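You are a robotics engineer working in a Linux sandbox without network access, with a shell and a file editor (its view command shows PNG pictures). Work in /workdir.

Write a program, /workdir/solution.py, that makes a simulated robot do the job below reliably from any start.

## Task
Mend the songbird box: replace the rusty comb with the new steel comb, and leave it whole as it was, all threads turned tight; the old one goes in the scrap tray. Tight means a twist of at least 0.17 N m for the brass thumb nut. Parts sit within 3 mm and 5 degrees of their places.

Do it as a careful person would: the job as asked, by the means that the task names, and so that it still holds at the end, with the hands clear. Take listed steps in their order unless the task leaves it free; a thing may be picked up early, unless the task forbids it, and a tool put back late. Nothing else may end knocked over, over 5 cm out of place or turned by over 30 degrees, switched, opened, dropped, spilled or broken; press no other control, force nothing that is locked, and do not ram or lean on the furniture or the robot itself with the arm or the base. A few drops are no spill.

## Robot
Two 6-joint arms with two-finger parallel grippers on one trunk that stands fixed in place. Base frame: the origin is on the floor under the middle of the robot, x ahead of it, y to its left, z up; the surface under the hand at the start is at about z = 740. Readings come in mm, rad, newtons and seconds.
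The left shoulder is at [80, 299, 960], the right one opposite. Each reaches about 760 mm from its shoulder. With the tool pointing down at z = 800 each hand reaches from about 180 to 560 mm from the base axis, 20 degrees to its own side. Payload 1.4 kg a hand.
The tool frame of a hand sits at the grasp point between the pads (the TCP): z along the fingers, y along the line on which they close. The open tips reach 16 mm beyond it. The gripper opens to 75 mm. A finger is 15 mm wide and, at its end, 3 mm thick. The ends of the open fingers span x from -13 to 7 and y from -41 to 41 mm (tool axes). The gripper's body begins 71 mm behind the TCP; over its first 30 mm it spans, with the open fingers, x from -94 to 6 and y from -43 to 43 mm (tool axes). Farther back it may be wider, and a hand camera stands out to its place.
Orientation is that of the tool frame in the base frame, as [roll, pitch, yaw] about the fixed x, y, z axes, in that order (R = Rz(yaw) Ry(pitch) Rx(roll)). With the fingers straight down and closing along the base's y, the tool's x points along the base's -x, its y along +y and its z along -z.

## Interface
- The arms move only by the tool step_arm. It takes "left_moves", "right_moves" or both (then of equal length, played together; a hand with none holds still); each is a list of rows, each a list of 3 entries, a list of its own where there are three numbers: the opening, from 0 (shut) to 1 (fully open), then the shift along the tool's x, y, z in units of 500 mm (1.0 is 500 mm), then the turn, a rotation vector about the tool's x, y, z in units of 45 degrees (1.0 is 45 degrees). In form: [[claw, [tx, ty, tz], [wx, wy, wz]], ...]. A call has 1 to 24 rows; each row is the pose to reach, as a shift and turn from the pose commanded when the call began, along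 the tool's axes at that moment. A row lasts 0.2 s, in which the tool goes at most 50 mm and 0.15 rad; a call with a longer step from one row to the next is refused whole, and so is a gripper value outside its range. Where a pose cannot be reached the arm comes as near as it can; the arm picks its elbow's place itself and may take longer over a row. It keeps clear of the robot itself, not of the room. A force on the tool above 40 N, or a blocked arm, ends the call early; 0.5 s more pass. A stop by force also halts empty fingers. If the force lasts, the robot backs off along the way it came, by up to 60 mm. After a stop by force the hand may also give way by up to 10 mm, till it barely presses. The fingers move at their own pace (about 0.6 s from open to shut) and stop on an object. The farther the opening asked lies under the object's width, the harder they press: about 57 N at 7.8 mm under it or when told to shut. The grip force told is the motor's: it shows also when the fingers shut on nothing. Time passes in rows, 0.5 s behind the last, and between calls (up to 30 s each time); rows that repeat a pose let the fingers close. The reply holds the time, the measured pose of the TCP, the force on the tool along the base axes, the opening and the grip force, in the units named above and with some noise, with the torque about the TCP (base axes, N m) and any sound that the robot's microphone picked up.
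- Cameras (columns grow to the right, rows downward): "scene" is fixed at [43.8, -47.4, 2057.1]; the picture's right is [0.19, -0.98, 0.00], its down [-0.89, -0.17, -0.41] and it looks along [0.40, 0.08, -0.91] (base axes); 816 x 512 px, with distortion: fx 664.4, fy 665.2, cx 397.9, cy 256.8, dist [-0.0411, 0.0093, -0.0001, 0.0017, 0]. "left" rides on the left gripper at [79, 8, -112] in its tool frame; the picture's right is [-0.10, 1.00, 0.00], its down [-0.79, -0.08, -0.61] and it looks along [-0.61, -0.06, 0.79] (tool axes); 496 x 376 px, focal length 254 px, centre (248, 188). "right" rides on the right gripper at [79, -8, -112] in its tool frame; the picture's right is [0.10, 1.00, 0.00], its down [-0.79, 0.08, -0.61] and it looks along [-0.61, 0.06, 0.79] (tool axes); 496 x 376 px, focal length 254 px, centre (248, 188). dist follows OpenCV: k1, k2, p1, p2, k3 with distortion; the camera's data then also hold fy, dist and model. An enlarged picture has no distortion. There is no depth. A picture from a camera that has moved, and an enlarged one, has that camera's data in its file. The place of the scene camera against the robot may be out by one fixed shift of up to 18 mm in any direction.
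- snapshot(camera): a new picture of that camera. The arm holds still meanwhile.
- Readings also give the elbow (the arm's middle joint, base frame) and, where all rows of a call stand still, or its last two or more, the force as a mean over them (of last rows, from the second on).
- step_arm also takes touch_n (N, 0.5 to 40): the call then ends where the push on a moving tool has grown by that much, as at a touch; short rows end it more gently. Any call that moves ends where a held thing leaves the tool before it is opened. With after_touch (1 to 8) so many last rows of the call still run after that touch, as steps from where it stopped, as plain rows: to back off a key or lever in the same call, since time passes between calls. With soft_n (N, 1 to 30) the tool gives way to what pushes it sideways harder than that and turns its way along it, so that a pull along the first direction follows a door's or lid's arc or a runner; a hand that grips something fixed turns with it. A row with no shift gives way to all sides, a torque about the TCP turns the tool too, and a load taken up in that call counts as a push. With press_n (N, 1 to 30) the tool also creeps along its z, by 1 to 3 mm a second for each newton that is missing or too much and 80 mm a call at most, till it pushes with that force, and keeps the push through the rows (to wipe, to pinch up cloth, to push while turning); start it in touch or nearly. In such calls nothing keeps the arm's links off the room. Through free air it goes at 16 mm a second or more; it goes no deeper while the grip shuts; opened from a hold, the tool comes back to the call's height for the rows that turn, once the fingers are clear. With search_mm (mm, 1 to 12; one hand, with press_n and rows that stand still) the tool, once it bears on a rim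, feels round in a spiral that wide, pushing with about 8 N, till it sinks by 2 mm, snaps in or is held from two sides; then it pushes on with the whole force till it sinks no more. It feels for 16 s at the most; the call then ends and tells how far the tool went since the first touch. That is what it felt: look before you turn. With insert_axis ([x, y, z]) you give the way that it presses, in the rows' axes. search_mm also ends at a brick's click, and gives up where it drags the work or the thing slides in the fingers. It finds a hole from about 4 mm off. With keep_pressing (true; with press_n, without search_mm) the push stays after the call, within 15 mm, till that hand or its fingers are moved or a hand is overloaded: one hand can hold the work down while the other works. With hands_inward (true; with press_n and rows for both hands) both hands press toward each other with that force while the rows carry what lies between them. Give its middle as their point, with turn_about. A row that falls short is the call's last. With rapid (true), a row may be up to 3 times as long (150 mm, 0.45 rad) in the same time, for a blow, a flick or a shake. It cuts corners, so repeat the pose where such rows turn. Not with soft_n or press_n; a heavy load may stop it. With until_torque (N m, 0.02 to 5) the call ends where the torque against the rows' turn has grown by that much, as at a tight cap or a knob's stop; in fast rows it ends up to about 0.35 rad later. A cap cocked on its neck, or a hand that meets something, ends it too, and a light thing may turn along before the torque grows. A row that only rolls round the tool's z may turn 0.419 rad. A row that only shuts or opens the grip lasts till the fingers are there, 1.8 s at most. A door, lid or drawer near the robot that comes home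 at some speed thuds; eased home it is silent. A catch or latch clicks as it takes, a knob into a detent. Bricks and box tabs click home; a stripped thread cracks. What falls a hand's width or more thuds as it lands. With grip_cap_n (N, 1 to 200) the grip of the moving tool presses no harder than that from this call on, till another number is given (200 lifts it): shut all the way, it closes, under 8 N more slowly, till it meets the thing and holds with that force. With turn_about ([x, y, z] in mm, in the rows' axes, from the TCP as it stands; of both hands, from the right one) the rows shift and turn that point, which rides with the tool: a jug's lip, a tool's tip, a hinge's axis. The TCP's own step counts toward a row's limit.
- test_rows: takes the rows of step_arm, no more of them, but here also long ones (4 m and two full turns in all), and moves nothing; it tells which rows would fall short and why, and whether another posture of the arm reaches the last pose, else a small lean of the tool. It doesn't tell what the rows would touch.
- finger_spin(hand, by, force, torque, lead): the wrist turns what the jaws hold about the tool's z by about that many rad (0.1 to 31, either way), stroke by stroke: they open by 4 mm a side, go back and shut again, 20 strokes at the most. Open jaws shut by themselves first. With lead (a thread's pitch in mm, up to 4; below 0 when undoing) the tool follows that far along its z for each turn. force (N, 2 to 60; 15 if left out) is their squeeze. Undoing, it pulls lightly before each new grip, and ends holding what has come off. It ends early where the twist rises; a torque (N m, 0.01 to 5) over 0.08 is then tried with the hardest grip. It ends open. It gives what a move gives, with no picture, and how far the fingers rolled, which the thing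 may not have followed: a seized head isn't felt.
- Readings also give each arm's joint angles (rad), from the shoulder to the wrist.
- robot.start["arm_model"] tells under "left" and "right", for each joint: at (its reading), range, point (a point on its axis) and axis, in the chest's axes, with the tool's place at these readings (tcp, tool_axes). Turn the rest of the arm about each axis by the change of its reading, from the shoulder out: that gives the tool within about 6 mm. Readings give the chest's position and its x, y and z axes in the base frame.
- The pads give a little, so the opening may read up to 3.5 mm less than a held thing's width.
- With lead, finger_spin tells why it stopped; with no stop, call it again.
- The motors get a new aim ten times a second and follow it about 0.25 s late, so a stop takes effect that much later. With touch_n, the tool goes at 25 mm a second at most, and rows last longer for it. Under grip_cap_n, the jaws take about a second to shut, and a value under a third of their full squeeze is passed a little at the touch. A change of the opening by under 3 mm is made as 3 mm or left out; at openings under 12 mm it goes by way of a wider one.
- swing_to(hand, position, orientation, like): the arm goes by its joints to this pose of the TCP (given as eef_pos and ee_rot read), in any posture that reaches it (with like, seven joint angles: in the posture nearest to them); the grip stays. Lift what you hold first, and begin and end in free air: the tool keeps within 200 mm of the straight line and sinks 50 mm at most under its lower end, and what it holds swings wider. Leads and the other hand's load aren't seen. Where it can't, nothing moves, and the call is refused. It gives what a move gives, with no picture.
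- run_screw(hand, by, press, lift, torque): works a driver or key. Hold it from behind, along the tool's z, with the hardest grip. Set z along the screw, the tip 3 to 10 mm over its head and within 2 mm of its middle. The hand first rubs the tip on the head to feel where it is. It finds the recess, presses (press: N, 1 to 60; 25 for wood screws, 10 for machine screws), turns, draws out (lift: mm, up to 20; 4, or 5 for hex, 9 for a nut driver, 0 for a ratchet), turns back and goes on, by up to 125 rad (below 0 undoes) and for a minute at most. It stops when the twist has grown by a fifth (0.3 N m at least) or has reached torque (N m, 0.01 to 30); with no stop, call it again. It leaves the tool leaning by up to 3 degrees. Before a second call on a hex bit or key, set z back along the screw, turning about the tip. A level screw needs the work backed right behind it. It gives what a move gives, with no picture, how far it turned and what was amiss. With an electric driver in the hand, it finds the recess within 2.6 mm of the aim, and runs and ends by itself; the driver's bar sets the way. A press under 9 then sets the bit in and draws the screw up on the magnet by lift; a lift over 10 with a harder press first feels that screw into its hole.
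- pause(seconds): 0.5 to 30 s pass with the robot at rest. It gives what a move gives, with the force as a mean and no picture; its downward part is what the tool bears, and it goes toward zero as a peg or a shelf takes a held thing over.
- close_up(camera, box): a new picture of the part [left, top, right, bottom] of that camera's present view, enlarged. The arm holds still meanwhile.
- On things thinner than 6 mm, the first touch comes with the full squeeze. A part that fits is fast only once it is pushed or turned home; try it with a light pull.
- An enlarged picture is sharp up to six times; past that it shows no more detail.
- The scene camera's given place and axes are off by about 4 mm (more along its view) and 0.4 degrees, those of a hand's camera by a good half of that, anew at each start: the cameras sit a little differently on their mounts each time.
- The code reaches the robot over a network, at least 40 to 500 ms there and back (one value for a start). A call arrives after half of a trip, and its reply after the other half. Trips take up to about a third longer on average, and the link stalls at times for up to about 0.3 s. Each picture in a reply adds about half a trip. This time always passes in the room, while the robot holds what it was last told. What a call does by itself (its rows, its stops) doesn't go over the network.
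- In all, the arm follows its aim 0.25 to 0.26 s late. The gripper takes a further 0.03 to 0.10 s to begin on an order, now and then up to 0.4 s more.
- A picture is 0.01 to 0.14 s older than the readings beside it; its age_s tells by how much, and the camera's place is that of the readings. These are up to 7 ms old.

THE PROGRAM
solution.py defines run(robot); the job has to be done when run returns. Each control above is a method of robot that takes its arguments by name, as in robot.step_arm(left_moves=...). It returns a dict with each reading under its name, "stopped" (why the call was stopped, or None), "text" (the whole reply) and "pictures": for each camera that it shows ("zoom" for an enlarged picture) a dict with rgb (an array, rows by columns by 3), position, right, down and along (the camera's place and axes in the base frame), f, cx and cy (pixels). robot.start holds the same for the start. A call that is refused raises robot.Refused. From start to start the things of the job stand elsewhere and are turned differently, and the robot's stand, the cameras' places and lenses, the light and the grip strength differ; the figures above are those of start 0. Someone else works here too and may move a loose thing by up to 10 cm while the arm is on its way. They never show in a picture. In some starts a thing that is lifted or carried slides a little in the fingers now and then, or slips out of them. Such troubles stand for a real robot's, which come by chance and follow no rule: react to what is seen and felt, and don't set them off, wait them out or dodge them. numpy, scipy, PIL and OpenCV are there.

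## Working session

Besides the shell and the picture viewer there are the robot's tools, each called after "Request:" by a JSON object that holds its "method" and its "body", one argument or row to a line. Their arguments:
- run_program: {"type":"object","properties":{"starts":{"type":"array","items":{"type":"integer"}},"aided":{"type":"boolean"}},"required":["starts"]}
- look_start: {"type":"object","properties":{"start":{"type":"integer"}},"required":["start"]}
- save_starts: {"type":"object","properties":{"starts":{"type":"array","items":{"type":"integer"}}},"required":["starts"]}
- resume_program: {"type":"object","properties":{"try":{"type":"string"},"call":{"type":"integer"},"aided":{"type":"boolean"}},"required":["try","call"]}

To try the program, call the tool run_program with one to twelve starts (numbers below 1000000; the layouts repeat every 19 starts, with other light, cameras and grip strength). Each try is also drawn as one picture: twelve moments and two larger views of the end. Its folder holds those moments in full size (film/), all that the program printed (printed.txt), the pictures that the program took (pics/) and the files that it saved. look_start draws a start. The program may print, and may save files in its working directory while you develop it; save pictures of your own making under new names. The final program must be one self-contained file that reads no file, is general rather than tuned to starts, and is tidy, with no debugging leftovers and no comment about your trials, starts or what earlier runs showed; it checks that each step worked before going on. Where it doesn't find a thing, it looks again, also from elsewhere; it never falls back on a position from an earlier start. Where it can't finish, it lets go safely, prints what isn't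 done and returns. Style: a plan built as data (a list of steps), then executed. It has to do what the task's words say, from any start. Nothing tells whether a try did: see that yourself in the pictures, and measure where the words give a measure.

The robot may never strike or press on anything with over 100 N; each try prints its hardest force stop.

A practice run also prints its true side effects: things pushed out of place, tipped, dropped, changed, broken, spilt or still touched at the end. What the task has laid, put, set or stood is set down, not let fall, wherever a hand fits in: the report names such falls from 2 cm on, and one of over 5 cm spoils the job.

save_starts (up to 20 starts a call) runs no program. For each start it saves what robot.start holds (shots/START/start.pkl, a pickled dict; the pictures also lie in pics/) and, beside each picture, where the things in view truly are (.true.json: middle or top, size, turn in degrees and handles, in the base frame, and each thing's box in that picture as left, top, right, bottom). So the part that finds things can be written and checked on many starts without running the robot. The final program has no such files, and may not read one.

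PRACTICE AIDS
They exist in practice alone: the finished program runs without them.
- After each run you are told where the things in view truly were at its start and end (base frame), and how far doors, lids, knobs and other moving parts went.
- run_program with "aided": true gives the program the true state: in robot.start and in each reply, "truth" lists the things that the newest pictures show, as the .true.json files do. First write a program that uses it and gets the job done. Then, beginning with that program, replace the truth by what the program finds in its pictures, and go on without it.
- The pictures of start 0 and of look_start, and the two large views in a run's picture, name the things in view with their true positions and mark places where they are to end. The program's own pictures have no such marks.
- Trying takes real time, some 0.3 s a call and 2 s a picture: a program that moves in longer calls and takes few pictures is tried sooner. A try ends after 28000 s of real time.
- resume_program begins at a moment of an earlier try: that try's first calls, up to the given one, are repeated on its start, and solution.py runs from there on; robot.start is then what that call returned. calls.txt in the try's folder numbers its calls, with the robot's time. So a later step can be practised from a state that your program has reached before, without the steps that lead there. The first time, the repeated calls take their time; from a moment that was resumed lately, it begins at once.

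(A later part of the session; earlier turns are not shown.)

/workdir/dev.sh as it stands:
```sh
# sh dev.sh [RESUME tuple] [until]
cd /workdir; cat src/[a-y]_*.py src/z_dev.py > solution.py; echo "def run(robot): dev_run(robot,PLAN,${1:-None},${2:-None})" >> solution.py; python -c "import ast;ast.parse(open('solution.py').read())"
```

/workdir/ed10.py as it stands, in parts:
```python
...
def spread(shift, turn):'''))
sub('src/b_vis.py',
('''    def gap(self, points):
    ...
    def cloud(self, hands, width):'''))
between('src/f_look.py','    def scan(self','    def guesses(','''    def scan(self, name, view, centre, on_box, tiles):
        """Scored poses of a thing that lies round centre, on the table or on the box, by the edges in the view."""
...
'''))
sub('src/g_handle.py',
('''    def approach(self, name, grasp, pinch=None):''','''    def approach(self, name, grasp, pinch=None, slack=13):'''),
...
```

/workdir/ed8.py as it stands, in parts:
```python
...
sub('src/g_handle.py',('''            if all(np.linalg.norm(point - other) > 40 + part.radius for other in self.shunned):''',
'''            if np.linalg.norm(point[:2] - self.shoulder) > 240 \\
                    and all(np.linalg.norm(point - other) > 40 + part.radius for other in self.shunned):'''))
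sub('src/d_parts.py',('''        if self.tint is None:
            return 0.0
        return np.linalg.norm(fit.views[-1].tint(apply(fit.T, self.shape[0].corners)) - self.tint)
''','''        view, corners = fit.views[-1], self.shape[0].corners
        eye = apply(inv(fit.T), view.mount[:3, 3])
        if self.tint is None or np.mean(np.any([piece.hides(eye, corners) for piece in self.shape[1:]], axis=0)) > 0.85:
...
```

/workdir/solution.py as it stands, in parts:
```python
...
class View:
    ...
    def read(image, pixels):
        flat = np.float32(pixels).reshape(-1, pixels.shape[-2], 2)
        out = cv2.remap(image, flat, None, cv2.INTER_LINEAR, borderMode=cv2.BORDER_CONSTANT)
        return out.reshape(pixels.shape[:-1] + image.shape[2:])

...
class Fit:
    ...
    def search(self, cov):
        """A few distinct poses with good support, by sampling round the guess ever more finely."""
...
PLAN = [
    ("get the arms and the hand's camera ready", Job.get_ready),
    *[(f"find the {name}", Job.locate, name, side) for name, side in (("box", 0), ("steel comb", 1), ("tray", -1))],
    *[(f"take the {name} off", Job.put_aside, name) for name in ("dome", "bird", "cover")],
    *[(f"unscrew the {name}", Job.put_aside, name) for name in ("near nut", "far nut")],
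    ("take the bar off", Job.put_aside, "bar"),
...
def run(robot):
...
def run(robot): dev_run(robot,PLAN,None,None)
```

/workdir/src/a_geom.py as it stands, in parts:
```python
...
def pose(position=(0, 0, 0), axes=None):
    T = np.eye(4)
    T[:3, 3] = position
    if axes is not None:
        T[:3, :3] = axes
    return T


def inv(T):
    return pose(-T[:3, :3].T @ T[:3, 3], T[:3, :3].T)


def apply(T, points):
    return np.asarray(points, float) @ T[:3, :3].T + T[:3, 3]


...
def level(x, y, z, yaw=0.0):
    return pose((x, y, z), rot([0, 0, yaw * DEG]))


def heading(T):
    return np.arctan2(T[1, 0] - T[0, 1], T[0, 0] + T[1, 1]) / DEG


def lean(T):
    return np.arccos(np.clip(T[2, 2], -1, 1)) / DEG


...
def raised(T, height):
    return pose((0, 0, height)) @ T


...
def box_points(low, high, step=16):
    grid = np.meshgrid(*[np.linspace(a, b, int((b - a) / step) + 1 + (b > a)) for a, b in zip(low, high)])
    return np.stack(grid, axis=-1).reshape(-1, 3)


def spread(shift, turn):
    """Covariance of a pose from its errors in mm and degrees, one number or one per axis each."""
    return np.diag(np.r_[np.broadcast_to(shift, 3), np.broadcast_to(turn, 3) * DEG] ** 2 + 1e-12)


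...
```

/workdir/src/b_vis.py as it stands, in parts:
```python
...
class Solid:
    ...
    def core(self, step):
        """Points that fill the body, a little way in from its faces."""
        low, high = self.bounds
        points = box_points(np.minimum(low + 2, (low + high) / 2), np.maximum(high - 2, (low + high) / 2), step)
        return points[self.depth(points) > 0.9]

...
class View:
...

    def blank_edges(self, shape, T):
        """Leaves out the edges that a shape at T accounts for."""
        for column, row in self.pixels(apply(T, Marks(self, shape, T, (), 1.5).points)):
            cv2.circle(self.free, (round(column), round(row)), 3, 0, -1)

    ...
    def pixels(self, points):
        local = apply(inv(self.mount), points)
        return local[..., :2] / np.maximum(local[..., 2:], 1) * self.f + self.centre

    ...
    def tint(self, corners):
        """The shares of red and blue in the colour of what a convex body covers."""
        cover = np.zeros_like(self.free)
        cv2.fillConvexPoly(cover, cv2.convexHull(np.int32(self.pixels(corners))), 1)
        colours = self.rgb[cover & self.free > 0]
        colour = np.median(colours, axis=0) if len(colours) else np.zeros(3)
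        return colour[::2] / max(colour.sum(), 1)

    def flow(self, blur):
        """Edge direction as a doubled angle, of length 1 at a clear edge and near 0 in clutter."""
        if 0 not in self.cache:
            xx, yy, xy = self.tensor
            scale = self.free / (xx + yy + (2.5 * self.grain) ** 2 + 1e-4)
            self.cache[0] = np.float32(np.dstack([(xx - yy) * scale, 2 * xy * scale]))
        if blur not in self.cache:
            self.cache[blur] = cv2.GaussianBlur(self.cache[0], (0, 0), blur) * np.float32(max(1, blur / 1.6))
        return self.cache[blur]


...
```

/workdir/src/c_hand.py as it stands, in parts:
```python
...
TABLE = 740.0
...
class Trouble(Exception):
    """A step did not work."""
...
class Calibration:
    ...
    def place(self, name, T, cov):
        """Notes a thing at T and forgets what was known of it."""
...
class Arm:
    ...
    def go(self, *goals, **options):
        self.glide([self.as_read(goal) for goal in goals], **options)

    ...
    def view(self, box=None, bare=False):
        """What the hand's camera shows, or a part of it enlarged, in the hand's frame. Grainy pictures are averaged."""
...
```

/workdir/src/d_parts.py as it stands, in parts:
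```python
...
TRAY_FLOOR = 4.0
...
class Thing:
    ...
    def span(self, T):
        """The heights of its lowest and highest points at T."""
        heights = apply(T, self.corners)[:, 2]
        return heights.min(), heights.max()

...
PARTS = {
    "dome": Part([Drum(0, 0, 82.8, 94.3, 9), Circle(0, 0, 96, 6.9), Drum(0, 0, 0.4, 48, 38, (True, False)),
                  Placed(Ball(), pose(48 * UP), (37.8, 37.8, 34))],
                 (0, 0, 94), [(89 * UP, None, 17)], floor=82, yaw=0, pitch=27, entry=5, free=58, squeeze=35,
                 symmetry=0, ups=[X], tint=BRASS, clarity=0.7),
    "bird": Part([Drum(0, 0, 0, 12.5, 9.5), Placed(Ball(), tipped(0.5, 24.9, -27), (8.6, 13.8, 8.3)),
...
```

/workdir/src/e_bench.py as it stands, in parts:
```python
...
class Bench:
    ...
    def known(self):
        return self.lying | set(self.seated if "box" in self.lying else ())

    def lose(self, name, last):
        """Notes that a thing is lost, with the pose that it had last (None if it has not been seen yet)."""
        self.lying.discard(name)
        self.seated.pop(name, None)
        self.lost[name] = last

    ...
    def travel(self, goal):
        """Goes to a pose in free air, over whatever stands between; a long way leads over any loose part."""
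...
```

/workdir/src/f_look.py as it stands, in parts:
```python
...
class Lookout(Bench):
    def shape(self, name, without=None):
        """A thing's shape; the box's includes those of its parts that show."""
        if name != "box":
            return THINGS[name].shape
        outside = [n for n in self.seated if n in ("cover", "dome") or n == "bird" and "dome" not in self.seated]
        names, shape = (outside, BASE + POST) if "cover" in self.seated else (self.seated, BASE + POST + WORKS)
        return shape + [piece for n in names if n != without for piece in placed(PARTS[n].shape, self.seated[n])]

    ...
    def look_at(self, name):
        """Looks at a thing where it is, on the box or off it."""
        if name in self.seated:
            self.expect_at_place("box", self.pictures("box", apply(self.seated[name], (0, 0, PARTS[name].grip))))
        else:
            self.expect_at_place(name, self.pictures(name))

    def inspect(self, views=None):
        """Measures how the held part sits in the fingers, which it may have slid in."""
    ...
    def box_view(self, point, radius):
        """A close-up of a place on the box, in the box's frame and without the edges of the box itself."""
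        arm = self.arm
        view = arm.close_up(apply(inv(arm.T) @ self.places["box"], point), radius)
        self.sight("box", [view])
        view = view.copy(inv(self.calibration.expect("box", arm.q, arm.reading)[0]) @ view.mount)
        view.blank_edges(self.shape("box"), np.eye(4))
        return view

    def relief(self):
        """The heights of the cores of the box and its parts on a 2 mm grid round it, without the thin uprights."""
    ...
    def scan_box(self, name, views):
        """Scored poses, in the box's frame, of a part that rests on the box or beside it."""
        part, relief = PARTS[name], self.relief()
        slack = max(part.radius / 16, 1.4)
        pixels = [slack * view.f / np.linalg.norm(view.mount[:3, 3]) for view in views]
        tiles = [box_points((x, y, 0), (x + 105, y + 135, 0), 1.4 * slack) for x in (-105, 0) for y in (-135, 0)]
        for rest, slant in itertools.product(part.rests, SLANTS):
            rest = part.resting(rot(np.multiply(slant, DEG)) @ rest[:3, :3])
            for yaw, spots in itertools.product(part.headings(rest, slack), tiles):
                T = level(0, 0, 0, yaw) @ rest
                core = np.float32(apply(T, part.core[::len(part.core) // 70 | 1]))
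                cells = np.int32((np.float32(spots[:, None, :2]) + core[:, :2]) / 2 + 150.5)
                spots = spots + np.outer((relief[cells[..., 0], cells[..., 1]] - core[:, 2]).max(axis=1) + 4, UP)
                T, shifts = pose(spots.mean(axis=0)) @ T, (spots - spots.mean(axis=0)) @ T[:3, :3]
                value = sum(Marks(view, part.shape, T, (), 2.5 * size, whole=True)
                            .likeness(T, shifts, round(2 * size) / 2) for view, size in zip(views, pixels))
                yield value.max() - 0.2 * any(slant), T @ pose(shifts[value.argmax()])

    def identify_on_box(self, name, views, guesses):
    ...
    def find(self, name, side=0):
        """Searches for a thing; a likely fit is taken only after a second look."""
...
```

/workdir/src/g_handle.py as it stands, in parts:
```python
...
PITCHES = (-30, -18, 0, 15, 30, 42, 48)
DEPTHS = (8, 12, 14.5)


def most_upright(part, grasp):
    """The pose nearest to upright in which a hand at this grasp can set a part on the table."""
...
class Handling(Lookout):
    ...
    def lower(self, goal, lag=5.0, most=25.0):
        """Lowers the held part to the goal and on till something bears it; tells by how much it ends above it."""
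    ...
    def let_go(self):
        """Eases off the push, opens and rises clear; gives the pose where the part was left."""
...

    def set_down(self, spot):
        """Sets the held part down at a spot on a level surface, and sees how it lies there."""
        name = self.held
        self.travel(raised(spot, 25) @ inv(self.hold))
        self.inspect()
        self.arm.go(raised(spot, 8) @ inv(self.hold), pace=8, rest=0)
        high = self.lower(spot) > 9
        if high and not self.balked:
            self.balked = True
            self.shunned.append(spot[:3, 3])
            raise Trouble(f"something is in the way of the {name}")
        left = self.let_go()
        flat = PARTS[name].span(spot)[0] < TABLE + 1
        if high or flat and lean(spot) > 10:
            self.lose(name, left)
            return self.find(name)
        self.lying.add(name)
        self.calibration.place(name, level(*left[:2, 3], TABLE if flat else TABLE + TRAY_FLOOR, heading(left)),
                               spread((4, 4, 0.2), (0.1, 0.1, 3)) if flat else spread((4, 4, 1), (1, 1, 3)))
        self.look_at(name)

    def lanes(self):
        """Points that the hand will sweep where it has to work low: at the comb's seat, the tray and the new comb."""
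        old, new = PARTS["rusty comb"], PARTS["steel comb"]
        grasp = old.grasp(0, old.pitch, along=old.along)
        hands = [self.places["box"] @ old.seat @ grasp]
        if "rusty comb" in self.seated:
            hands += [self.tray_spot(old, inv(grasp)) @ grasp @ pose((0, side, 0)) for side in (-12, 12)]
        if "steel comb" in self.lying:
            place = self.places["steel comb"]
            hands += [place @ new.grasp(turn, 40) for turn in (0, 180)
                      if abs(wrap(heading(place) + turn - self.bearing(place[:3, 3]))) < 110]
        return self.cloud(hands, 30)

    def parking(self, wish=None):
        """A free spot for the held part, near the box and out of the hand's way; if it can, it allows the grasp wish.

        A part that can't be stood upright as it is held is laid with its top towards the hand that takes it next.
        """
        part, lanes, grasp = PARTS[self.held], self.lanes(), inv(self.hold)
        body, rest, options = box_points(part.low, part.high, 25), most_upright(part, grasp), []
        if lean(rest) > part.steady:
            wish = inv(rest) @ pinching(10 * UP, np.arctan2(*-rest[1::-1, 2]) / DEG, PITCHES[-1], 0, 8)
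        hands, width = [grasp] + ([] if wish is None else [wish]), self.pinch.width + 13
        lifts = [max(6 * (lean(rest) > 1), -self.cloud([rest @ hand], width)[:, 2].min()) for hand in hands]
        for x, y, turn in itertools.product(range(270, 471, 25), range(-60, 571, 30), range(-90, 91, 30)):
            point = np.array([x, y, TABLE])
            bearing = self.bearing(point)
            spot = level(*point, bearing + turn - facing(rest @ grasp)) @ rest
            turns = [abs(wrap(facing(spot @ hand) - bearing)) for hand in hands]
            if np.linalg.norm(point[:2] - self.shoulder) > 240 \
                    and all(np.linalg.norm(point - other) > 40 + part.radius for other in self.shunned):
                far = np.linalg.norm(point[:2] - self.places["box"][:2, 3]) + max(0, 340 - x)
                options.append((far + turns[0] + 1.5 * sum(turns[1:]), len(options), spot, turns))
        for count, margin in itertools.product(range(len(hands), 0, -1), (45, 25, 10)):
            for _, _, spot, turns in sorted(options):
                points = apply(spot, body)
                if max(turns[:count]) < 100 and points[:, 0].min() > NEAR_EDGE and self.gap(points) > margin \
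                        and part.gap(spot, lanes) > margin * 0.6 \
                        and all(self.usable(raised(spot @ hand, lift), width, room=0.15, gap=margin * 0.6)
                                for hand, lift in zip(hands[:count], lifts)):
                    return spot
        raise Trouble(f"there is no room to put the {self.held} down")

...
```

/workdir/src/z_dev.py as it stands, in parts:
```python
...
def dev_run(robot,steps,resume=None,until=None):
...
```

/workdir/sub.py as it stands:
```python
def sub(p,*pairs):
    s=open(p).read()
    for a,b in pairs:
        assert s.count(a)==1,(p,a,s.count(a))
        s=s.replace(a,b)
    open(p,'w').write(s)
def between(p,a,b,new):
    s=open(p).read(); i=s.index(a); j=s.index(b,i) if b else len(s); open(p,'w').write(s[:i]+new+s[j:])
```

```bash
cd /workdir && python - <<'E'
from sub import *
between('src/g_handle.py',"    def set_down(self, spot):","    def lanes(self):",'''    def set_down(self, spot):
        """Sets the held part down at a spot on a level surface and sees how it lies; a spot that fails is shunned."""
        name, part = self.held, PARTS[self.held]
        self.travel(raised(spot, 25) @ inv(self.hold))
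        self.inspect()
        self.arm.go(raised(spot, 8) @ inv(self.hold), pace=8, rest=0)
        height = self.lower(spot)
        self.shunned.append(spot[:3, 3])
        high = height > (UNEVEN if part.radius < 50 and lean(spot) < 3 else 2 * UNEVEN)
        if high and not self.balked:
            self.balked = True
            raise Trouble(f"something is in the way of the {name}")
        left, flat = self.let_go(), part.span(spot)[0] < TABLE + 1
        if high or flat and lean(spot) > 10:
            self.lose(name, left)
            self.find(name)
        else:
            cov = spread((4, 4, 0.2), (0.1, 0.1, 3)) if flat and height < UNEVEN else spread((4, 4, 2), (2, 2, 3))
            self.calibration.place(name, level(*left[:2, 3], TABLE + TRAY_FLOOR * (not flat), heading(left)), cov)
            self.lying.add(name)
            self.look_at(name)
        if not high:
            self.shunned.pop()

''')
sub('src/g_handle.py',
("DEPTHS = (8, 12, 14.5)\n","DEPTHS = (8, 12, 14.5)\nUNEVEN = 4.5  # a part that is borne this far over the table has met something\n"),
("""            if np.linalg.norm(point[:2] - self.shoulder) > 240 \\
                    and all(np.linalg.norm(point - other) > 40 + part.radius for other in self.shunned):
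                far = np.linalg.norm(point[:2] - self.places["box"][:2, 3]) + max(0, 340 - x)
                options.append((far + turns[0] + 1.5 * sum(turns[1:]), len(options), spot, turns))
        for count, margin in itertools.product(range(len(hands), 0, -1), (45, 25, 10)):
            for _, _, spot, turns in sorted(options):
""","""            if np.linalg.norm(point[:2] - self.shoulder) > 240:
                far = np.linalg.norm(point[:2] - self.places["box"][:2, 3]) + max(0, 340 - x)
                shunned = any(np.linalg.norm(point - other) < 40 + part.radius for other in self.shunned)
                options[shunned].append((far + turns[0] + 1.5 * sum(turns[1:]), len(options[shunned]), spot, turns))
        for choice, count, margin in itertools.product(options, range(len(hands), 0, -1), (45, 25, 10)):
            for _, _, spot, turns in sorted(choice):
"""),
("body, rest, options = box_points(part.low, part.high, 25), most_upright(part, grasp), []","body, rest, options = box_points(part.low, part.high, 25), most_upright(part, grasp), ([], [])"))
E
sh dev.sh; python summ.py 038 6 | cut -c1-170 | grep -v "sight far nut\|far nut is not where"
```

```text
038_start152 19 at call 856 real 3206s cpu 236s: e pop@-4.2 T0.26/0.31/0.4 T0.22/0.16/0.29/0.34 snap@12.1
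  [7] #178 24r  t=331 p=[493.7, 173.3, 912.1] w=0.0 heard: thud | stopped in row 9 (left hand): the held thing left the tool; the commanded pose is now the measured one
  [7] !! TROUBLE unscrew the near nut the near nut slipped out of the fingers 
  [9] inspect bar fit81 pic[166] share=0.83 n=258 d=[-2.05  0.21  2.78 -0.48  1.77 -0.39]
  [9] inspect bar fit82 pic[167] share=0.73 n=250 d=[ 2.97 -0.38 -2.71 -0.41 -2.24  0.06]
  [13] sight box fit123 pic[216, 217] share=0.46 n=1489 d=[-0.9  -0.26 -0.34 -0.18  0.16  0.11]
  [14] sight box fit134 pic[236, 237] share=0.47 n=1658 d=[-0.81  1.42 -1.5   0.49 -0.09 -0.01]
038_start153 19 at call 709 real 2597s cpu 96s: en pop@-0.6 T0.32/0.34 T0.2/0.29/0.21/0.19/0.29/0.35 snap@13.4
  [10] sight tray fit62 pic[132] share=0.41 n=215 d=[-1.01  2.32 -0.21  0.15  0.08 -0.03]
  [13] sight box fit100 pic[180, 181] share=0.46 n=1477 d=[-0.27 -0.54 -1.1   0.15  0.05 -0.14]
038_start157 19 at call 998 real 3048s cpu 120s: e pop@-1.2 T0.24/0.33/0.45 T0.24/0.29/0.14/0.28/0.31/0.4 snap@13.6
  [4] sight dome fit12 pic[49] share=0.41 n=170 d=[-5.53 -3.37 -1.35 -0.02  0.1  -0.23]
  [9] inspect bar fit53 pic[249] share=0.74 n=266 d=[-3.21  0.37  3.35 -0.21  2.07  0.15]
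  [12] sight bar fit73 pic[313] share=0.08 n=419 d=[-0.57 -0.88 -0.3  -0.03  0.03 -0.  ]
  [12] !! TROUBLE put the bar on the bar is not where it was 
  [13] sight box fit89 pic[363, 365] share=0.47 n=1528 d=[-0.77 -0.25 -1.05 -0.18  0.04 -0.49]
  [13] sight box fit91 pic[367, 370] share=0.46 n=1539 d=[ 0.17 -0.1  -0.21  0.02 -0.02 -0.08]
038_start161 19 at call 890 real 2602s cpu 98s: en pop@-1.6 T0.23/0.28/0.32/0.41 T0.27/0.39 snap@12.7
  [11] inspect steel comb fit69 pic[245] share=0.54 n=486 d=[ 1.12  0.22 -3.72  0.01 -0.48  0.15]
  [13] sight box fit96 pic[297, 299] share=0.47 n=1516 d=[-1.22  0.25 -0.99  0.07  0.6   0.09]
  [13] sight box fit98 pic[301, 303] share=0.46 n=1509 d=[-0.24 -0.27 -0.25  0.05  0.06 -0.01]
  [14] inspect near nut fit108 pic[339, 341] share=0.89 n=253 d=[ 0.08  1.06 -3.35  0.97  0.09 -0.  ]
  [14] sight box fit112 pic[345, 347] share=0.47 n=1657 d=[-0.46  0.38  0.91  0.09  0.    0.06]
  [14] sight box fit113 pic[348, 350] share=0.47 n=1674 d=[-0.26 -0.1   1.1   0.   -0.06  0.02]
038_start162 19 at call 662 real 2392s cpu 99s: en pop@-1.0 T0.21/0.28/0.33/0.46 T0.24/0.33/0.38 snap@11.8
  [9] inspect bar fit56 pic[108] share=0.72 n=261 d=[-2.92  0.07  2.7  -1.21  1.39 -0.3 ]
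  [13] sight box fit95 pic[152, 153] share=0.47 n=1550 d=[-0.2  -0.59 -0.84  0.24 -0.02  0.06]
  [13] sight box fit97 pic[154, 155] share=0.41 n=1553 d=[-0.08 -0.39 -0.45  0.01  0.09  0.06]
  [13] sight box fit98 pic[156, 157] share=0.47 n=1461 d=[-0.49  0.76 -1.32  0.11  0.19  0.12]
  [13] sight box fit99 pic[158, 159] share=0.46 n=1515 d=[ 0.13  0.74 -0.48 -0.    0.14  0.12]
  [13] sight box fit100 pic[160, 161] share=0.44 n=1494 d=[-0.2   0.26 -0.92  0.03  0.18  0.11]
038_start163 19 at call 658 real 2685s cpu 93s: en pop@-0.9 T0.28/0.32/0.36 T0.27/0.35 snap@13.4
  [9] inspect bar fit54 pic[94] share=0.74 n=272 d=[-3.24  0.68  2.98  0.04  1.5  -0.36]
  [14] inspect near nut fit106 pic[156, 157] share=0.88 n=249 d=[ 0.11  1.95 -4.13  3.11 -0.06 -0.  ]
  [14] sight box fit109 pic[158, 159] share=0.46 n=1555 d=[ 0.07  1.18  1.07  0.02 -0.03  0.18]
  [16] sight bird fit125 pic[181] share=0.43 n=300 d=[ 0.76  1.04 -1.18 -0.    0.    0.18]
038_start164 19 at call 938 real 3109s cpu 258s: e pop@-4.2 T0.24/0.29/0.33/0.42 T0.21/0.27/0.14/0.31/0.39 snap@13.0
  [4] sight dome fit12 pic[23] share=0.47 n=186 d=[ 0.55 -0.84  1.2  -0.01 -0.03 -0.02]
  [8] sight box fit40 pic[69, 70] share=0.44 n=1561 d=[ 1.63 -0.3   0.15  0.39  0.21  0.13]
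  [8] sight box fit42 pic[74, 76] share=0.46 n=1894 d=[ 0.52 -0.54 -0.13 -0.47 -0.16 -0.16]
  [8] sight box fit43 pic[77, 78] share=0.42 n=1916 d=[ 0.71 -0.29  0.62 -0.42 -0.28 -0.14]
  [8] sight box fit44 pic[79, 81] share=0.45 n=1907 d=[ 0.63  0.18  0.15 -0.13 -0.13 -0.04]
  [8] sight box fit45 pic[82, 83] share=0.44 n=1918 d=[ 0.58  0.05 -0.1  -0.16 -0.08 -0.06]
038_start165 19 at call 625 real 2336s cpu 78s: en pop@-1.5 T0.22/0.32/0.42 T0.24/0.18/0.47 snap@12.8
  [13] sight box fit87 pic[130, 131] share=0.41 n=1560 d=[-1.51 -0.79  1.34 -0.48  0.3  -0.3 ]
  [13] sight box fit89 pic[132, 133] share=0.45 n=1531 d=[ 0.64 -0.7   0.24 -0.14 -0.05 -0.04]
  [13] sight box fit90 pic[134, 135] share=0.46 n=1476 d=[ 0.2  -0.54 -0.14 -0.28  0.3  -0.09]
  [13] sight box fit91 pic[136, 137] share=0.46 n=1485 d=[ 0.54  0.02  0.05 -0.16  0.27 -0.01]
  [13] sight box fit92 pic[138, 139] share=0.47 n=1468 d=[-0.34  0.31 -0.19 -0.06  0.41  0.02]
```

```bash
cd /workdir; grep "== step [89] " runs/038_start164/dbg.txt; for n in 17 9 12 15; do ls runs/033_start$n | grep ck_ | tr '\n' ' '; echo; done
cat > multi.sh <<'E'
# sh multi.sh "{START:(RUN,TAG,until),...}"
cd /workdir; cat src/[a-y]_*.py src/z_dev.py > solution.py
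echo "def run(robot):
    r=$1[int(re.search(r'start(\d+)',os.getcwd())[1])]; dev_run(robot,PLAN,r[:2],r[2])" >> solution.py; python -c "import ast;ast.parse(open('solution.py').read())"
E
sh multi.sh "{164:('038_start164','8',9),17:('033_start17','9r450',10),9:('033_start9','9r272',10),12:('033_start12','9r480',10),15:('033_start15','10r463',11)}"; tail -2 solution.py
```

```text
== step 8 at call 169 real 640s cpu 39s: unscrew the far nut
== step 9 at call 480 real 1611s cpu 181s: take the bar off
ck_0.pkl ck_1.pkl ck_2.pkl ck_3.pkl ck_4.pkl ck_5.pkl ck_6.pkl ck_7.pkl ck_8.pkl ck_9.pkl ck_9r450.pkl ck_9r492.pkl ck_9r538.pkl ck_9r546.pkl ck_9r552.pkl ck_9r594.pkl ck_9r600.pkl 
ck_0.pkl ck_1.pkl ck_2.pkl ck_3.pkl ck_4.pkl ck_5.pkl ck_6.pkl ck_7.pkl ck_8.pkl ck_9.pkl ck_9r272.pkl ck_9r304.pkl ck_9r309.pkl ck_9r343.pkl ck_9r349.pkl ck_9r355.pkl ck_9r361.pkl 
ck_0.pkl ck_1.pkl ck_2.pkl ck_3.pkl ck_4.pkl ck_4r46.pkl ck_5.pkl ck_6.pkl ck_7.pkl ck_8.pkl ck_8r315.pkl ck_8r395.pkl ck_8r427.pkl ck_9.pkl ck_9r480.pkl ck_9r488.pkl ck_9r524.pkl ck_9r530.pkl ck_9r536.pkl ck_9r542.pkl ck_9r548.pkl 
ck_0.pkl ck_1.pkl ck_10.pkl ck_10r1191.pkl ck_10r1233.pkl ck_10r463.pkl ck_10r502.pkl ck_10r720.pkl ck_10r946.pkl ck_10r973.pkl ck_2.pkl ck_3.pkl ck_4.pkl ck_5.pkl ck_6.pkl ck_7.pkl ck_8.pkl ck_9.pkl 
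def run(robot):
    r={164:('038_start164','8',9),17:('033_start17','9r450',10),9:('033_start9','9r272',10),12:('033_start12','9r480',10),15:('033_start15','10r463',11)}[int(re.search(r'start(\d+)',os.getcwd())[1])]; dev_run(robot,PLAN,r[:2],r[2])
```

Request:
{"method": "resume_program", "body": {
  "try": "038_start164",
  "call": 169
}}

```text
start 164: the program ran to its end; ended at 463 s after 79 calls; force stops 0; side effects: none; picture: runs/039_start164/film.png
truly, at the start (base frame, mm): songbird box middle [480.0, 240.0, 800.0], turned -90.0 degrees; steel comb middle [583.0, 485.0, 752.0], turned 157.0 degrees; walnut cover middle [480.0, 240.0, 808.0], turned -90.0 degrees; clear dome middle [480.0, 240.0, 882.0], turned -90.0 degrees; yellow bird middle [480.0, 244.0, 871.0], turned -90.0 degrees; scrap tray top [557.0, 21.0, 744.0], turned -79.0 degrees; scrap tray middle [557.0, 21.0, 751.0], turned -79.0 degrees; spares board middle [527.0, 449.0, 746.0], turned -104.0 degrees
truly, at the end (base frame, mm): songbird box middle [479.0, 241.0, 800.0], turned -90.0 degrees; steel comb middle [583.0, 485.0, 752.0], turned 157.0 degrees; clamp bar middle [480.0, 298.0, 798.0], turned -90.0 degrees; walnut cover middle [338.0, -36.0, 782.0], turned -141.0 degrees; clear dome middle [377.0, 415.0, 788.0], turned -71.0 degrees; brass thumb nut middle [352.0, 234.0, 747.0], turned -112.0 degrees; brass thumb nut middle [404.0, 534.0, 747.0], turned -37.0 degrees; yellow bird middle [349.0, 143.0, 760.0], turned -59.0 degrees; rusty comb middle [479.0, 285.0, 787.0], turned -90.0 degrees; scrap tray top [557.0, 21.0, 744.0], turned -79.0 degrees; spares board middle [528.0, 449.0, 746.0], turned -104.0 degrees
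unscrew the far nut: something is in the way of the far nut
done
```

Request:
{"method": "resume_program", "body": {
  "try": "033_start9",
  "call": 272
}}

```text
start 9: the program ran to its end; ended at 656 s after 68 calls; force stops 0; side effects: none; picture: runs/040_start9/film.png
truly, at the start (base frame, mm): songbird box middle [480.0, 240.0, 800.0], turned -90.0 degrees; steel comb middle [636.0, 504.0, 752.0], turned 59.0 degrees; walnut cover middle [480.0, 240.0, 808.0], turned -90.0 degrees; clear dome middle [480.0, 240.0, 882.0], turned -90.0 degrees; yellow bird middle [480.0, 244.0, 871.0], turned -90.0 degrees; scrap tray top [567.0, 57.0, 744.0], turned -102.0 degrees; scrap tray middle [567.0, 57.0, 751.0], turned -102.0 degrees; spares board middle [587.0, 465.0, 746.0], turned -114.0 degrees
truly, at the end (base frame, mm): songbird box middle [479.0, 241.0, 800.0], turned -90.0 degrees; steel comb middle [636.0, 504.0, 752.0], turned 59.0 degrees; clamp bar middle [369.0, 511.0, 744.0], turned 93.0 degrees; walnut cover middle [352.0, -29.0, 782.0], turned -138.0 degrees; clear dome middle [406.0, 419.0, 788.0], turned -72.0 degrees; brass thumb nut middle [333.0, 240.0, 747.0], turned -85.0 degrees; brass thumb nut middle [336.0, 328.0, 747.0], turned -126.0 degrees; yellow bird middle [331.0, 151.0, 760.0], turned -57.0 degrees; rusty comb middle [479.0, 285.0, 787.0], turned -90.0 degrees; scrap tray top [567.0, 57.0, 744.0], turned -102.0 degrees; spares board middle [587.0, 465.0, 746.0], turned -114.0 degrees
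take the bar off: the bar lay where the fingers can't take it
take the bar off: the bar lay where the fingers can't take it
done
```

```bash
cd /workdir; tail -1 solution.py | cut -c1-200
```

```text
    r={164:('038_start164','8',9),17:('033_start17','9r450',10),9:('033_start9','9r272',10),12:('033_start12','9r480',10),15:('033_start15','10r463',11)}[int(re.search(r'start(\d+)',os.getcwd())[1])];
```

Request:
{"method": "resume_program", "body": {
  "try": "033_start17",
  "call": 450
}}

```text
start 17: the program ran to its end; ended at 829 s after 73 calls; force stops 0; side effects: none; picture: runs/041_start17/film.png
truly, at the start (base frame, mm): songbird box middle [530.0, 190.0, 800.0], turned -90.0 degrees; steel comb middle [682.0, 463.0, 749.0], turned 78.0 degrees; walnut cover middle [530.0, 190.0, 808.0], turned -90.0 degrees; clear dome middle [530.0, 190.0, 882.0], turned -90.0 degrees; yellow bird middle [530.0, 194.0, 871.0], turned -90.0 degrees; scrap tray top [608.0, -25.0, 744.0], turned -90.0 degrees; scrap tray middle [608.0, -25.0, 751.0], turned -90.0 degrees; spares board middle [586.0, 442.0, 746.0], turned -55.0 degrees
truly, at the end (base frame, mm): 
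done
```

Request:
{"method": "resume_program", "body": {
  "try": "033_start15",
  "call": 463
}}

```text
start 15: the program ran to its end; ended at 3540 s after 1128 calls; force stops 0; side effects: none; picture: runs/042_start15/film.png
truly, at the start (base frame, mm): songbird box middle [530.0, 190.0, 800.0], turned -90.0 degrees; steel comb middle [579.0, 433.0, 756.0], turned 45.0 degrees; walnut cover middle [530.0, 190.0, 808.0], turned -90.0 degrees; clear dome middle [530.0, 190.0, 882.0], turned -90.0 degrees; yellow bird middle [530.0, 194.0, 871.0], turned -90.0 degrees; scrap tray top [622.0, 15.0, 744.0], turned -93.0 degrees; scrap tray middle [622.0, 15.0, 751.0], turned -93.0 degrees
truly, at the end (base frame, mm): songbird box middle [530.0, 190.0, 800.0], turned -90.0 degrees; steel comb middle [579.0, 433.0, 756.0], turned 45.0 degrees; clamp bar middle [439.0, 448.0, 744.0], turned -68.0 degrees; walnut cover middle [382.0, -32.0, 782.0], turned -136.0 degrees; clear dome middle [365.0, 148.0, 788.0], turned -116.0 degrees; brass thumb nut middle [465.0, 357.0, 747.0], turned -62.0 degrees; brass thumb nut middle [390.0, 358.0, 747.0], turned -63.0 degrees; yellow bird middle [393.0, 267.0, 760.0], turned -5.0 degrees; rusty comb middle [553.0, 211.0, 802.0], turned 154.0 degrees; scrap tray top [622.0, 15.0, 744.0], turned -93.0 degrees; spares board middle [609.0, 444.0, 746.0], turned -77.0 degrees
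put the rusty comb in the scrap tray: None
put the rusty comb in the scrap tray: the rusty comb is nowhere to be seen
put the rusty comb in the scrap tray: the rusty comb is nowhere to be seen
put the rusty comb in the scrap tray: the rusty comb is nowhere to be seen
put the rusty comb in the scrap tray: the rusty comb is nowhere to be seen
put the rusty comb in the scrap tray: the rusty comb is nowhere to be seen
put the rusty comb in the scrap tray: the rusty comb is nowhere to be seen
put the rusty comb in the scrap tray: the rusty comb is nowhere to be seen
NOT DONE put the rusty comb in the scrap tray
```

```bash
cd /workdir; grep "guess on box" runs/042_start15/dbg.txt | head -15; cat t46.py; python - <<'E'
import glob
from PIL import Image
fs=sorted(f for f in glob.glob('runs/042_start15/pics/*.png'))
print([f.split('/')[-1] for f in fs[:14]])
E
```

```text
    guess on box (62,-126,18,-12|90) -> (62,-131,15,-13|103) 0.20 8 620 False
    guess on box (60,-116,19,-150|90) -> (63,-120,14,175|90) 0.37 35 584 False
    guess on box (101,-116,7,-173|60) -> (102,-120,3,-179|62) 0.34 11 610 False
    guess on box (11,-103,57,74|120) -> (14,-105,58,74|127) -0.19 -13 629 True
    guess on box (62,-127,7,-166|60) -> (64,-123,1,-177|59) 0.28 6 639 False
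    guess on box (71,-127,14,4|120) -> (72,-130,12,-5|132) 0.34 22 637 False
    guess on box (66,-129,15,0|150) -> (66,-127,16,0|136) 0.20 28 677 True
    guess on box (100,-127,14,-4|120) -> (99,-126,16,-8|117) -0.16 14 610 True
    guess on box (64,-114,16,11|30) -> (65,-114,12,18|45) -0.01 3 478 False
    guess on box (66,-128,19,-176|150) -> (70,-132,16,-166|161) 0.35 37 459 False
    guess on box (74,-116,7,-180|60) -> (76,-113,6,-179|68) 0.03 21 653 True
    guess on box (73,-121,9,-173|90) -> (72,-120,12,176|90) 0.43 39 572 False
    guess on box (27,-135,7,-95|60) -> (24,-143,9,-76|70) -0.35 19 594 False
    guess on box (-47,11,42,88|120) -> (-47,13,38,96|117) -0.03 -2 559 True
    guess on box (62,-126,18,-12|90) -> (64,-131,20,-23|102) 0.25 4 613 True
from t45 import *
def views_at(run,tag,picks):
    L,n0=calls(run); ck=pickle.load(open(f'runs/{run}/ck_{tag}.pkl','rb')); job=thaw(ck['job']); job.outlines={}; job.balked=False; arm=job.arm; V=[]
    picks=[p if isinstance(p,tuple) else (p,) for p in picks]
    for i in range(ck['n']+1,picks[-1][0]+1):
        if L[i-n0][0]=='step_arm': arm.take(L[i-n0][2])
        for pk in picks:
            if pk[0]==i:
                ps=[list(L[k-n0][2]['pics'].values())[0] for k in pk]; p={**ps[0],'rgb':np.mean([q['rgb'] for q in ps],axis=0)}
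                arm.close_up=lambda *a:View(p,arm.mount,gripper_bodies(arm.width)); V.append(job.box_view(np.zeros(3),100))
    return job,V
CASES={'bar14':('034_start14','12r456',[462,464,468],'bar'),
 'comb15':('033_start15','10r502',[(514,515,516),(534,535),(537,538,539)],'rusty comb'),
 'neg12':('033_start12','9r480',[485,488],'bar'),
 'bar17':('033_start17','9r450',[(455,456),(457,458,459)],'bar'),
 'nut6':('030_start6','8r642',[(648,649),651,(667,668)],'far nut'),
 'bird4':('030_start4','5r76',[81,84],'bird'),
 'cover5':('030_start5','6r96',[101,104,112],'cover'),
 'cover7':('030_start7','6r170',[175,183],'cover'),
 'neg9':('033_start9','9r272',[277,281,283],'bar'),
}
def go(k):
    run,tag,picks,name=CASES[k]; job,V=views_at(run,tag,picks); part=PARTS[name]; out=[]
    S.log=lambda *a:out.append(' '.join(map(str,a)))
    t=time.process_time(); G=part.likeliest(job.scan_box(name,V),14,part.radius/4,25); t1=time.process_time()-t
    f=job.identify_on_box(name,V,G); t2=time.process_time()-t-t1
    ims=[dv.overlay(v,[(part.shape,f.T)] if f else [],k=2) for v in V]
    return f"{k} scan {t1:.0f}s fit {t2:.0f}s -> "+(f"{txt(f.T)} {f.merit:.2f}" if f else 'None')+'\n'+'\n'.join(out),ims
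if __name__=='__main__':
    import multiprocessing as mp
    ks=sys.argv[1:] or list(CASES)
    with mp.Pool(2) as P: R=P.map(go,ks,1)
    for r,_ in R: print(r)
    dv.mont([im for _,ims in R for im in ims[-2:]],'v/a.png',4 if len(ks)<7 else 6,480 if len(ks)<7 else 330)
['1000_zoom.png', '1002_zoom.png', '1003_zoom.png', '1005_left.png', '1006_left.png', '1007_zoom.png', '1008_zoom.png', '1009_zoom.png', '1010_zoom.png', '1011_zoom.png', '1012_zoom.png', '1013_zoom.png', '1014_zoom.png', '1015_zoom.png']
```

```bash
cd /workdir && python - <<'E'
from sub import *
sub('src/f_look.py',
("""        \"\"\"A close-up of a place on the box, in the box's frame and without the edges of the box itself.\"\"\"""",
 """        \"\"\"A close-up of a place on the box, in the box's frame and without the edges of what is known.\"\"\""""),
("""        view.blank_edges(self.shape("box"), np.eye(4))
""","""        for name in self.lying:
            view.blank_edges(self.shape(name), inv(self.places["box"]) @ self.places[name], 3 if name == "box" else 8)
"""))
sub('src/b_vis.py',
("""    def blank_edges(self, shape, T):
        \"\"\"Leaves out the edges that a shape at T accounts for.\"\"\"""","""    def blank_edges(self, shape, T, margin):
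        \"\"\"Leaves out the edges that a shape at T accounts for, and margin pixels round them.\"\"\""""),
("(round(column), round(row)), 3, 0, -1)","(round(column), round(row)), margin, 0, -1)"))
E
sh dev.sh; grep -n "^#4[67]\|^#48\|sight box" runs/042_start15/dbg.txt | head -14 | cut -c1-100; sed -n 1,14p t45.py | cut -c1-220
```

```text
2:#464 3r  t=534 p=[490.3, 246.5, 875.6] F=[1.1, -0.9, 0.8] Tz=-0.01 w=0.0 
3:#465 3r  t=536 p=[490.3, 246.2, 875.5] F=[1.1, 0.2, 0.2] Tz=0.01 w=27.9 
4:#466 9r  t=538 p=[489.8, 246.4, 931.9] F=[-0.1, 0.7, -0.8] Tz=0.0 w=27.9 
5:#467 8r  t=540 p=[497.5, 256.6, 877.4] F=[-1.3, 0.1, 0.0] Tz=0.02 w=27.9 
8:  sight box fit0 pic[1, 4] share=0.62 n=1562 d=[-0.08  1.34  0.15  0.05  0.11  0.18]
10:#473 12r  t=545 p=[499.6, 280.0, 957.7] F=[0.7, -0.4, 0.3] Tz=0.05 w=0.0 
12:  sight box fit1 pic[6] share=0.62 n=994 d=[-0.39  0.43 -0.5   0.06 -0.12  0.11]
13:#476 12r  t=548 p=[466.1, 217.5, 974.0] F=[-7.3, 2.0, -2.7] Tz=-0.08 w=0.0 
15:  sight box fit2 pic[8] share=0.67 n=1014 d=[-1.03 -0.51 -0.13 -0.09  0.14 -0.08]
16:#479 12r  t=552 p=[444.8, 141.9, 955.5] F=[4.5, -1.5, 1.0] Tz=0.01 w=0.0 
18:  sight box fit3 pic[10] share=0.65 n=985 d=[ 0.22  0.21 -0.3  -0.16  0.11  0.02]
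33:#482 15r  t=586 p=[399.3, 266.5, 944.9] F=[3.2, -1.1, 1.0] Tz=0.03 w=0.0 
1153:  sight box fit6 pic[122, 125] share=0.62 n=1515 d=[-0.85  0.52 -0.09  0.05  0.14  0.06]
1157:  sight box fit7 pic[127] share=0.60 n=997 d=[ 0.07  0.56 -0.73  0.05 -0.09  0.18]
"offline on-box search: case(run,tag,call) -> job with the arm as at that picture"
import sys,glob,os,re,time
os.environ['OMP_NUM_THREADS']=os.environ['OPENBLAS_NUM_THREADS']='1'
sys.path.insert(0,'.')
import solution as S
from solution import *
import dv
cv2.setNumThreads(1)
S.log=lambda *a:None
def calls(run):
    L=dv.loadlog(run); T=open(f'runs/{run}/dbg.txt').read(); n0=int(re.search(r'at call (\d+)',T)[1]); return L,n0
def case(run,tag,call,name=None):
    L,n0=calls(run); ck=pickle.load(open(f'runs/{run}/ck_{tag}.pkl','rb')); job=thaw(ck['job']); job.outlines={}; job.balked=False; arm=job.arm
    for i in range(ck['n']+1,call):
```

```bash
cd /workdir && python - <<'E'
from sub import *
sub('t46.py',(" 'neg12'"," 'comb42':('042_start15','10r463',[(474,475),(477,478),(480,481)],'rusty comb'),\n 'neg12'"))
E
timeout 560 python t46.py comb42 comb15 | cut -c1-110
```

```text
comb42 scan 48s fit 4s -> (-4,20,45,-7|94) 0.26
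    guess on box (-47,11,42,88|120) -> (-46,13,36,90|117) -0.02 -3 543 True
    guess on box (-47,-8,42,88|120) -> (-47,-7,40,93|117) -0.03 -4 517 True
    guess on box (-65,8,35,-95|90) -> (-69,9,33,-100|72) -0.15 -19 818 True
    guess on box (-9,24,51,-11|90) -> (-4,20,45,-7|94) 0.26 10 504 True
    guess on box (-58,-4,36,-88|60) -> (-60,-1,34,-90|56) -0.04 23 791 True
    guess on box (-62,15,33,-95|60) -> (-62,15,26,-89|63) -0.12 9 700 True
    guess on box (-69,-9,35,-81|90) -> (-66,-6,33,-96|67) -0.15 -21 778 True
    guess on box (-59,28,40,74|120) -> (-64,27,35,91|115) -0.19 33 833 True
    guess on box (-52,27,35,88|90) -> (-48,27,26,91|99) -0.11 23 590 False
    guess on box (-58,35,39,-67|60) -> (-64,34,34,-85|63) -0.15 -10 681 True
    guess on box (-69,13,44,-111|90) -> (-71,15,44,-115|78) -0.12 -17 912 True
    guess on box (-52,3,35,81|90) -> (-49,2,25,91|97) -0.09 29 603 False
    guess on box (-10,33,58,166|90) -> (-8,34,53,170|88) 0.26 1 580 True
    guess on box (-48,39,45,109|120) -> (-48,37,43,88|112) 0.01 6 834 True
comb15 scan 50s fit 3s -> (-49,44,36,-78|61) 0.30
    guess on box (-47,27,42,88|120) -> (-47,27,39,90|117) 0.05 0 393 True
    guess on box (-47,-0,42,88|120) -> (-47,1,41,98|117) 0.03 3 534 True
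    guess on box (-58,19,36,-88|60) -> (-59,21,34,-91|62) -0.04 -8 497 True
    guess on box (37,40,56,134|150) -> (36,40,56,131|147) 0.22 -8 571 True
    guess on box (-48,46,45,109|120) -> (-48,48,40,82|117) 0.03 3 389 True
    guess on box (-53,41,42,-81|90) -> (-48,41,39,-84|62) 0.30 11 584 True
    guess on box (-50,42,40,-81|60) -> (-49,44,36,-78|61) 0.30 13 484 True
    guess on box (24,33,60,-28|150) -> (24,34,61,-50|146) 0.26 3 543 True
    guess on box (35,31,47,-53|60) -> (35,30,48,-56|55) 0.09 2 518 True
    guess on box (-58,0,36,-88|60) -> (-59,3,34,-90|62) -0.06 -13 464 True
    guess on box (-13,35,56,-4|164) -> (-14,34,56,29|158) 0.24 5 497 True
    guess on box (-16,31,51,4|0) -> (-13,33,48,-2|14) 0.24 2 580 True
    guess on box (47,45,53,120|150) -> (45,47,53,118|134) 0.12 -4 510 True
    guess on box (-11,-3,58,4|90) -> (-10,-3,53,16|91) 0.25 -1 556 True
```

View /workdir/v/a.png

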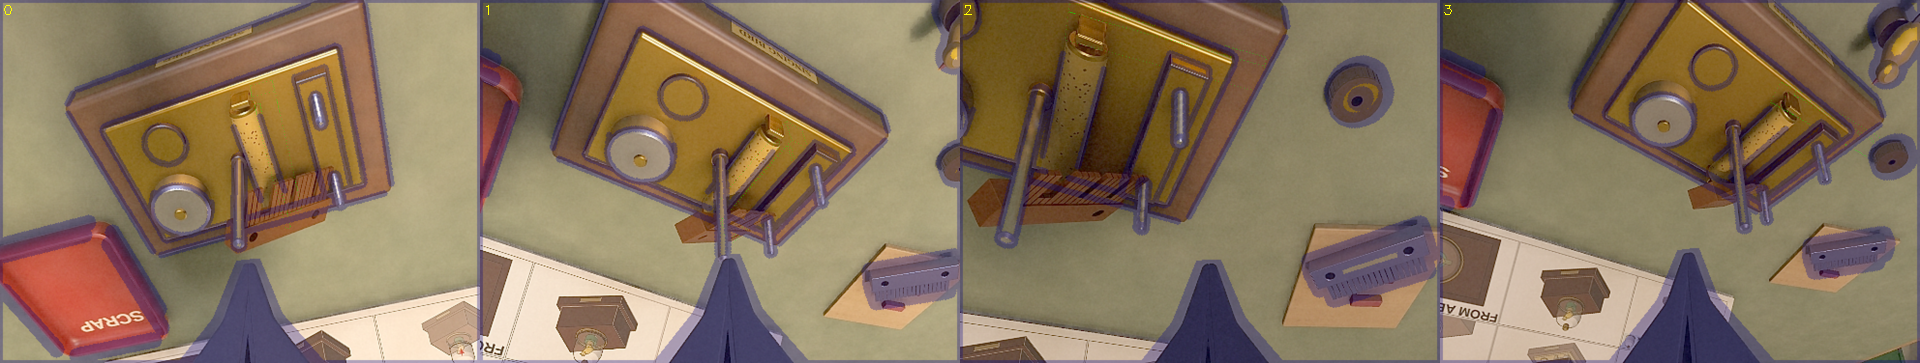

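```bash
cd /workdir && python - <<'E'
from sub import *
sub('src/b_vis.py',
("""    def flow(self, blur):""","""    def off_tint(self, tint, points):
        \"\"\"How far the colour at each point is from a tint.\"\"\"
        if tint not in self.cache:
            colours = cv2.GaussianBlur(np.float32(self.rgb), (0, 0), 2)
            self.cache[tint] = np.linalg.norm(colours[..., ::2] / (colours.sum(2, keepdims=True) + 1) - tint, axis=2)
        return self.read(np.float32(self.cache[tint]), self.pixels(points))

    def flow(self, blur):"""))
sub('src/f_look.py',
("""                yield value.max() - 0.2 * any(slant), T @ pose(shifts[value.argmax()])
""","""                body = apply(T, shifts[:, None] + inner)
                value -= sum(12 * np.maximum(np.median(view.off_tint(part.tint, body), axis=1) - 0.05, 0) for view in views)
                yield value.max() - 0.2 * any(slant), T @ pose(shifts[value.argmax()])
"""),
("""        part, relief = PARTS[name], self.relief()
""","""        part, relief = PARTS[name], self.relief()
        inner = part.bulk[0].core(2)
        inner = inner[::len(inner) // 7]
"""))
E
sh dev.sh; timeout 570 python t46.py comb42 comb15 | cut -c1-110
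```

```text
comb42 scan 53s fit 3s -> (-5,30,39,0|32) 0.32
    guess on box (-9,24,51,-11|90) -> (-4,20,45,-7|94) 0.26 10 504 True
    guess on box (-10,33,58,166|90) -> (-8,34,53,170|88) 0.26 1 580 True
    guess on box (-3,30,42,-4|30) -> (-5,30,39,0|32) 0.30 25 556 True
    guess on box (-43,-11,47,74|120) -> (-47,-10,41,92|113) -0.02 6 754 True
    guess on box (18,21,57,138|30) -> (21,23,56,140|36) 0.26 5 429 True
    guess on box (-3,35,53,0|180) -> (-1,35,50,161|175) 0.31 23 579 True
    guess on box (-4,27,40,-4|60) -> (-6,28,40,-2|56) 0.27 9 577 True
    guess on box (-43,33,45,102|120) -> (-48,35,43,90|112) 0.03 11 830 True
    guess on box (-45,35,46,-88|90) -> (-48,36,42,-90|68) 0.29 -1 652 True
    guess on box (-6,35,50,173|120) -> (-6,38,51,177|131) 0.26 9 654 True
    guess on box (-39,40,45,-95|16) -> (-41,37,40,-98|19) 0.27 16 717 True
    guess on box (-1,33,52,-2|90) -> (0,37,52,-7|80) 0.32 11 482 True
    guess on box (31,25,60,-35|150) -> (35,26,57,-53|149) 0.26 8 539 True
    guess on box (27,21,47,-32|30) -> (27,23,49,-25|38) 0.26 4 590 True
comb15 scan 55s fit 3s -> (-6,26,38,-6|41) 0.29
    guess on box (-47,24,42,95|120) -> (-46,28,36,91|117) 0.06 12 434 True
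    guess on box (-47,7,42,88|120) -> (-47,8,41,98|117) 0.05 1 567 True
    guess on box (24,33,60,-28|150) -> (24,34,61,-50|146) 0.26 3 543 True
    guess on box (-16,31,51,4|0) -> (-13,33,48,-2|14) 0.24 2 580 True
    guess on box (16,28,57,145|30) -> (22,30,61,149|40) -0.03 1 484 True
    guess on box (-48,46,45,109|120) -> (-48,48,40,82|117) 0.03 3 389 True
    guess on box (-13,31,58,-4|164) -> (-11,32,52,9|158) 0.24 -0 495 True
    guess on box (-7,26,44,-4|30) -> (-6,26,38,-6|41) 0.29 10 540 True
    guess on box (35,31,47,-53|60) -> (35,30,48,-56|55) 0.09 2 518 True
    guess on box (32,36,45,-39|30) -> (33,38,46,-39|44) 0.26 6 504 True
    guess on box (29,34,51,131|30) -> (26,34,57,132|45) -0.01 1 400 True
    guess on box (-44,45,45,118|90) -> (-44,46,42,120|88) 0.05 -27 714 True
    guess on box (0,23,44,-11|60) -> (1,25,43,-4|54) 0.24 -9 693 True
    guess on box (-50,39,40,-81|60) -> (-49,42,35,-81|61) 0.27 5 497 True
```

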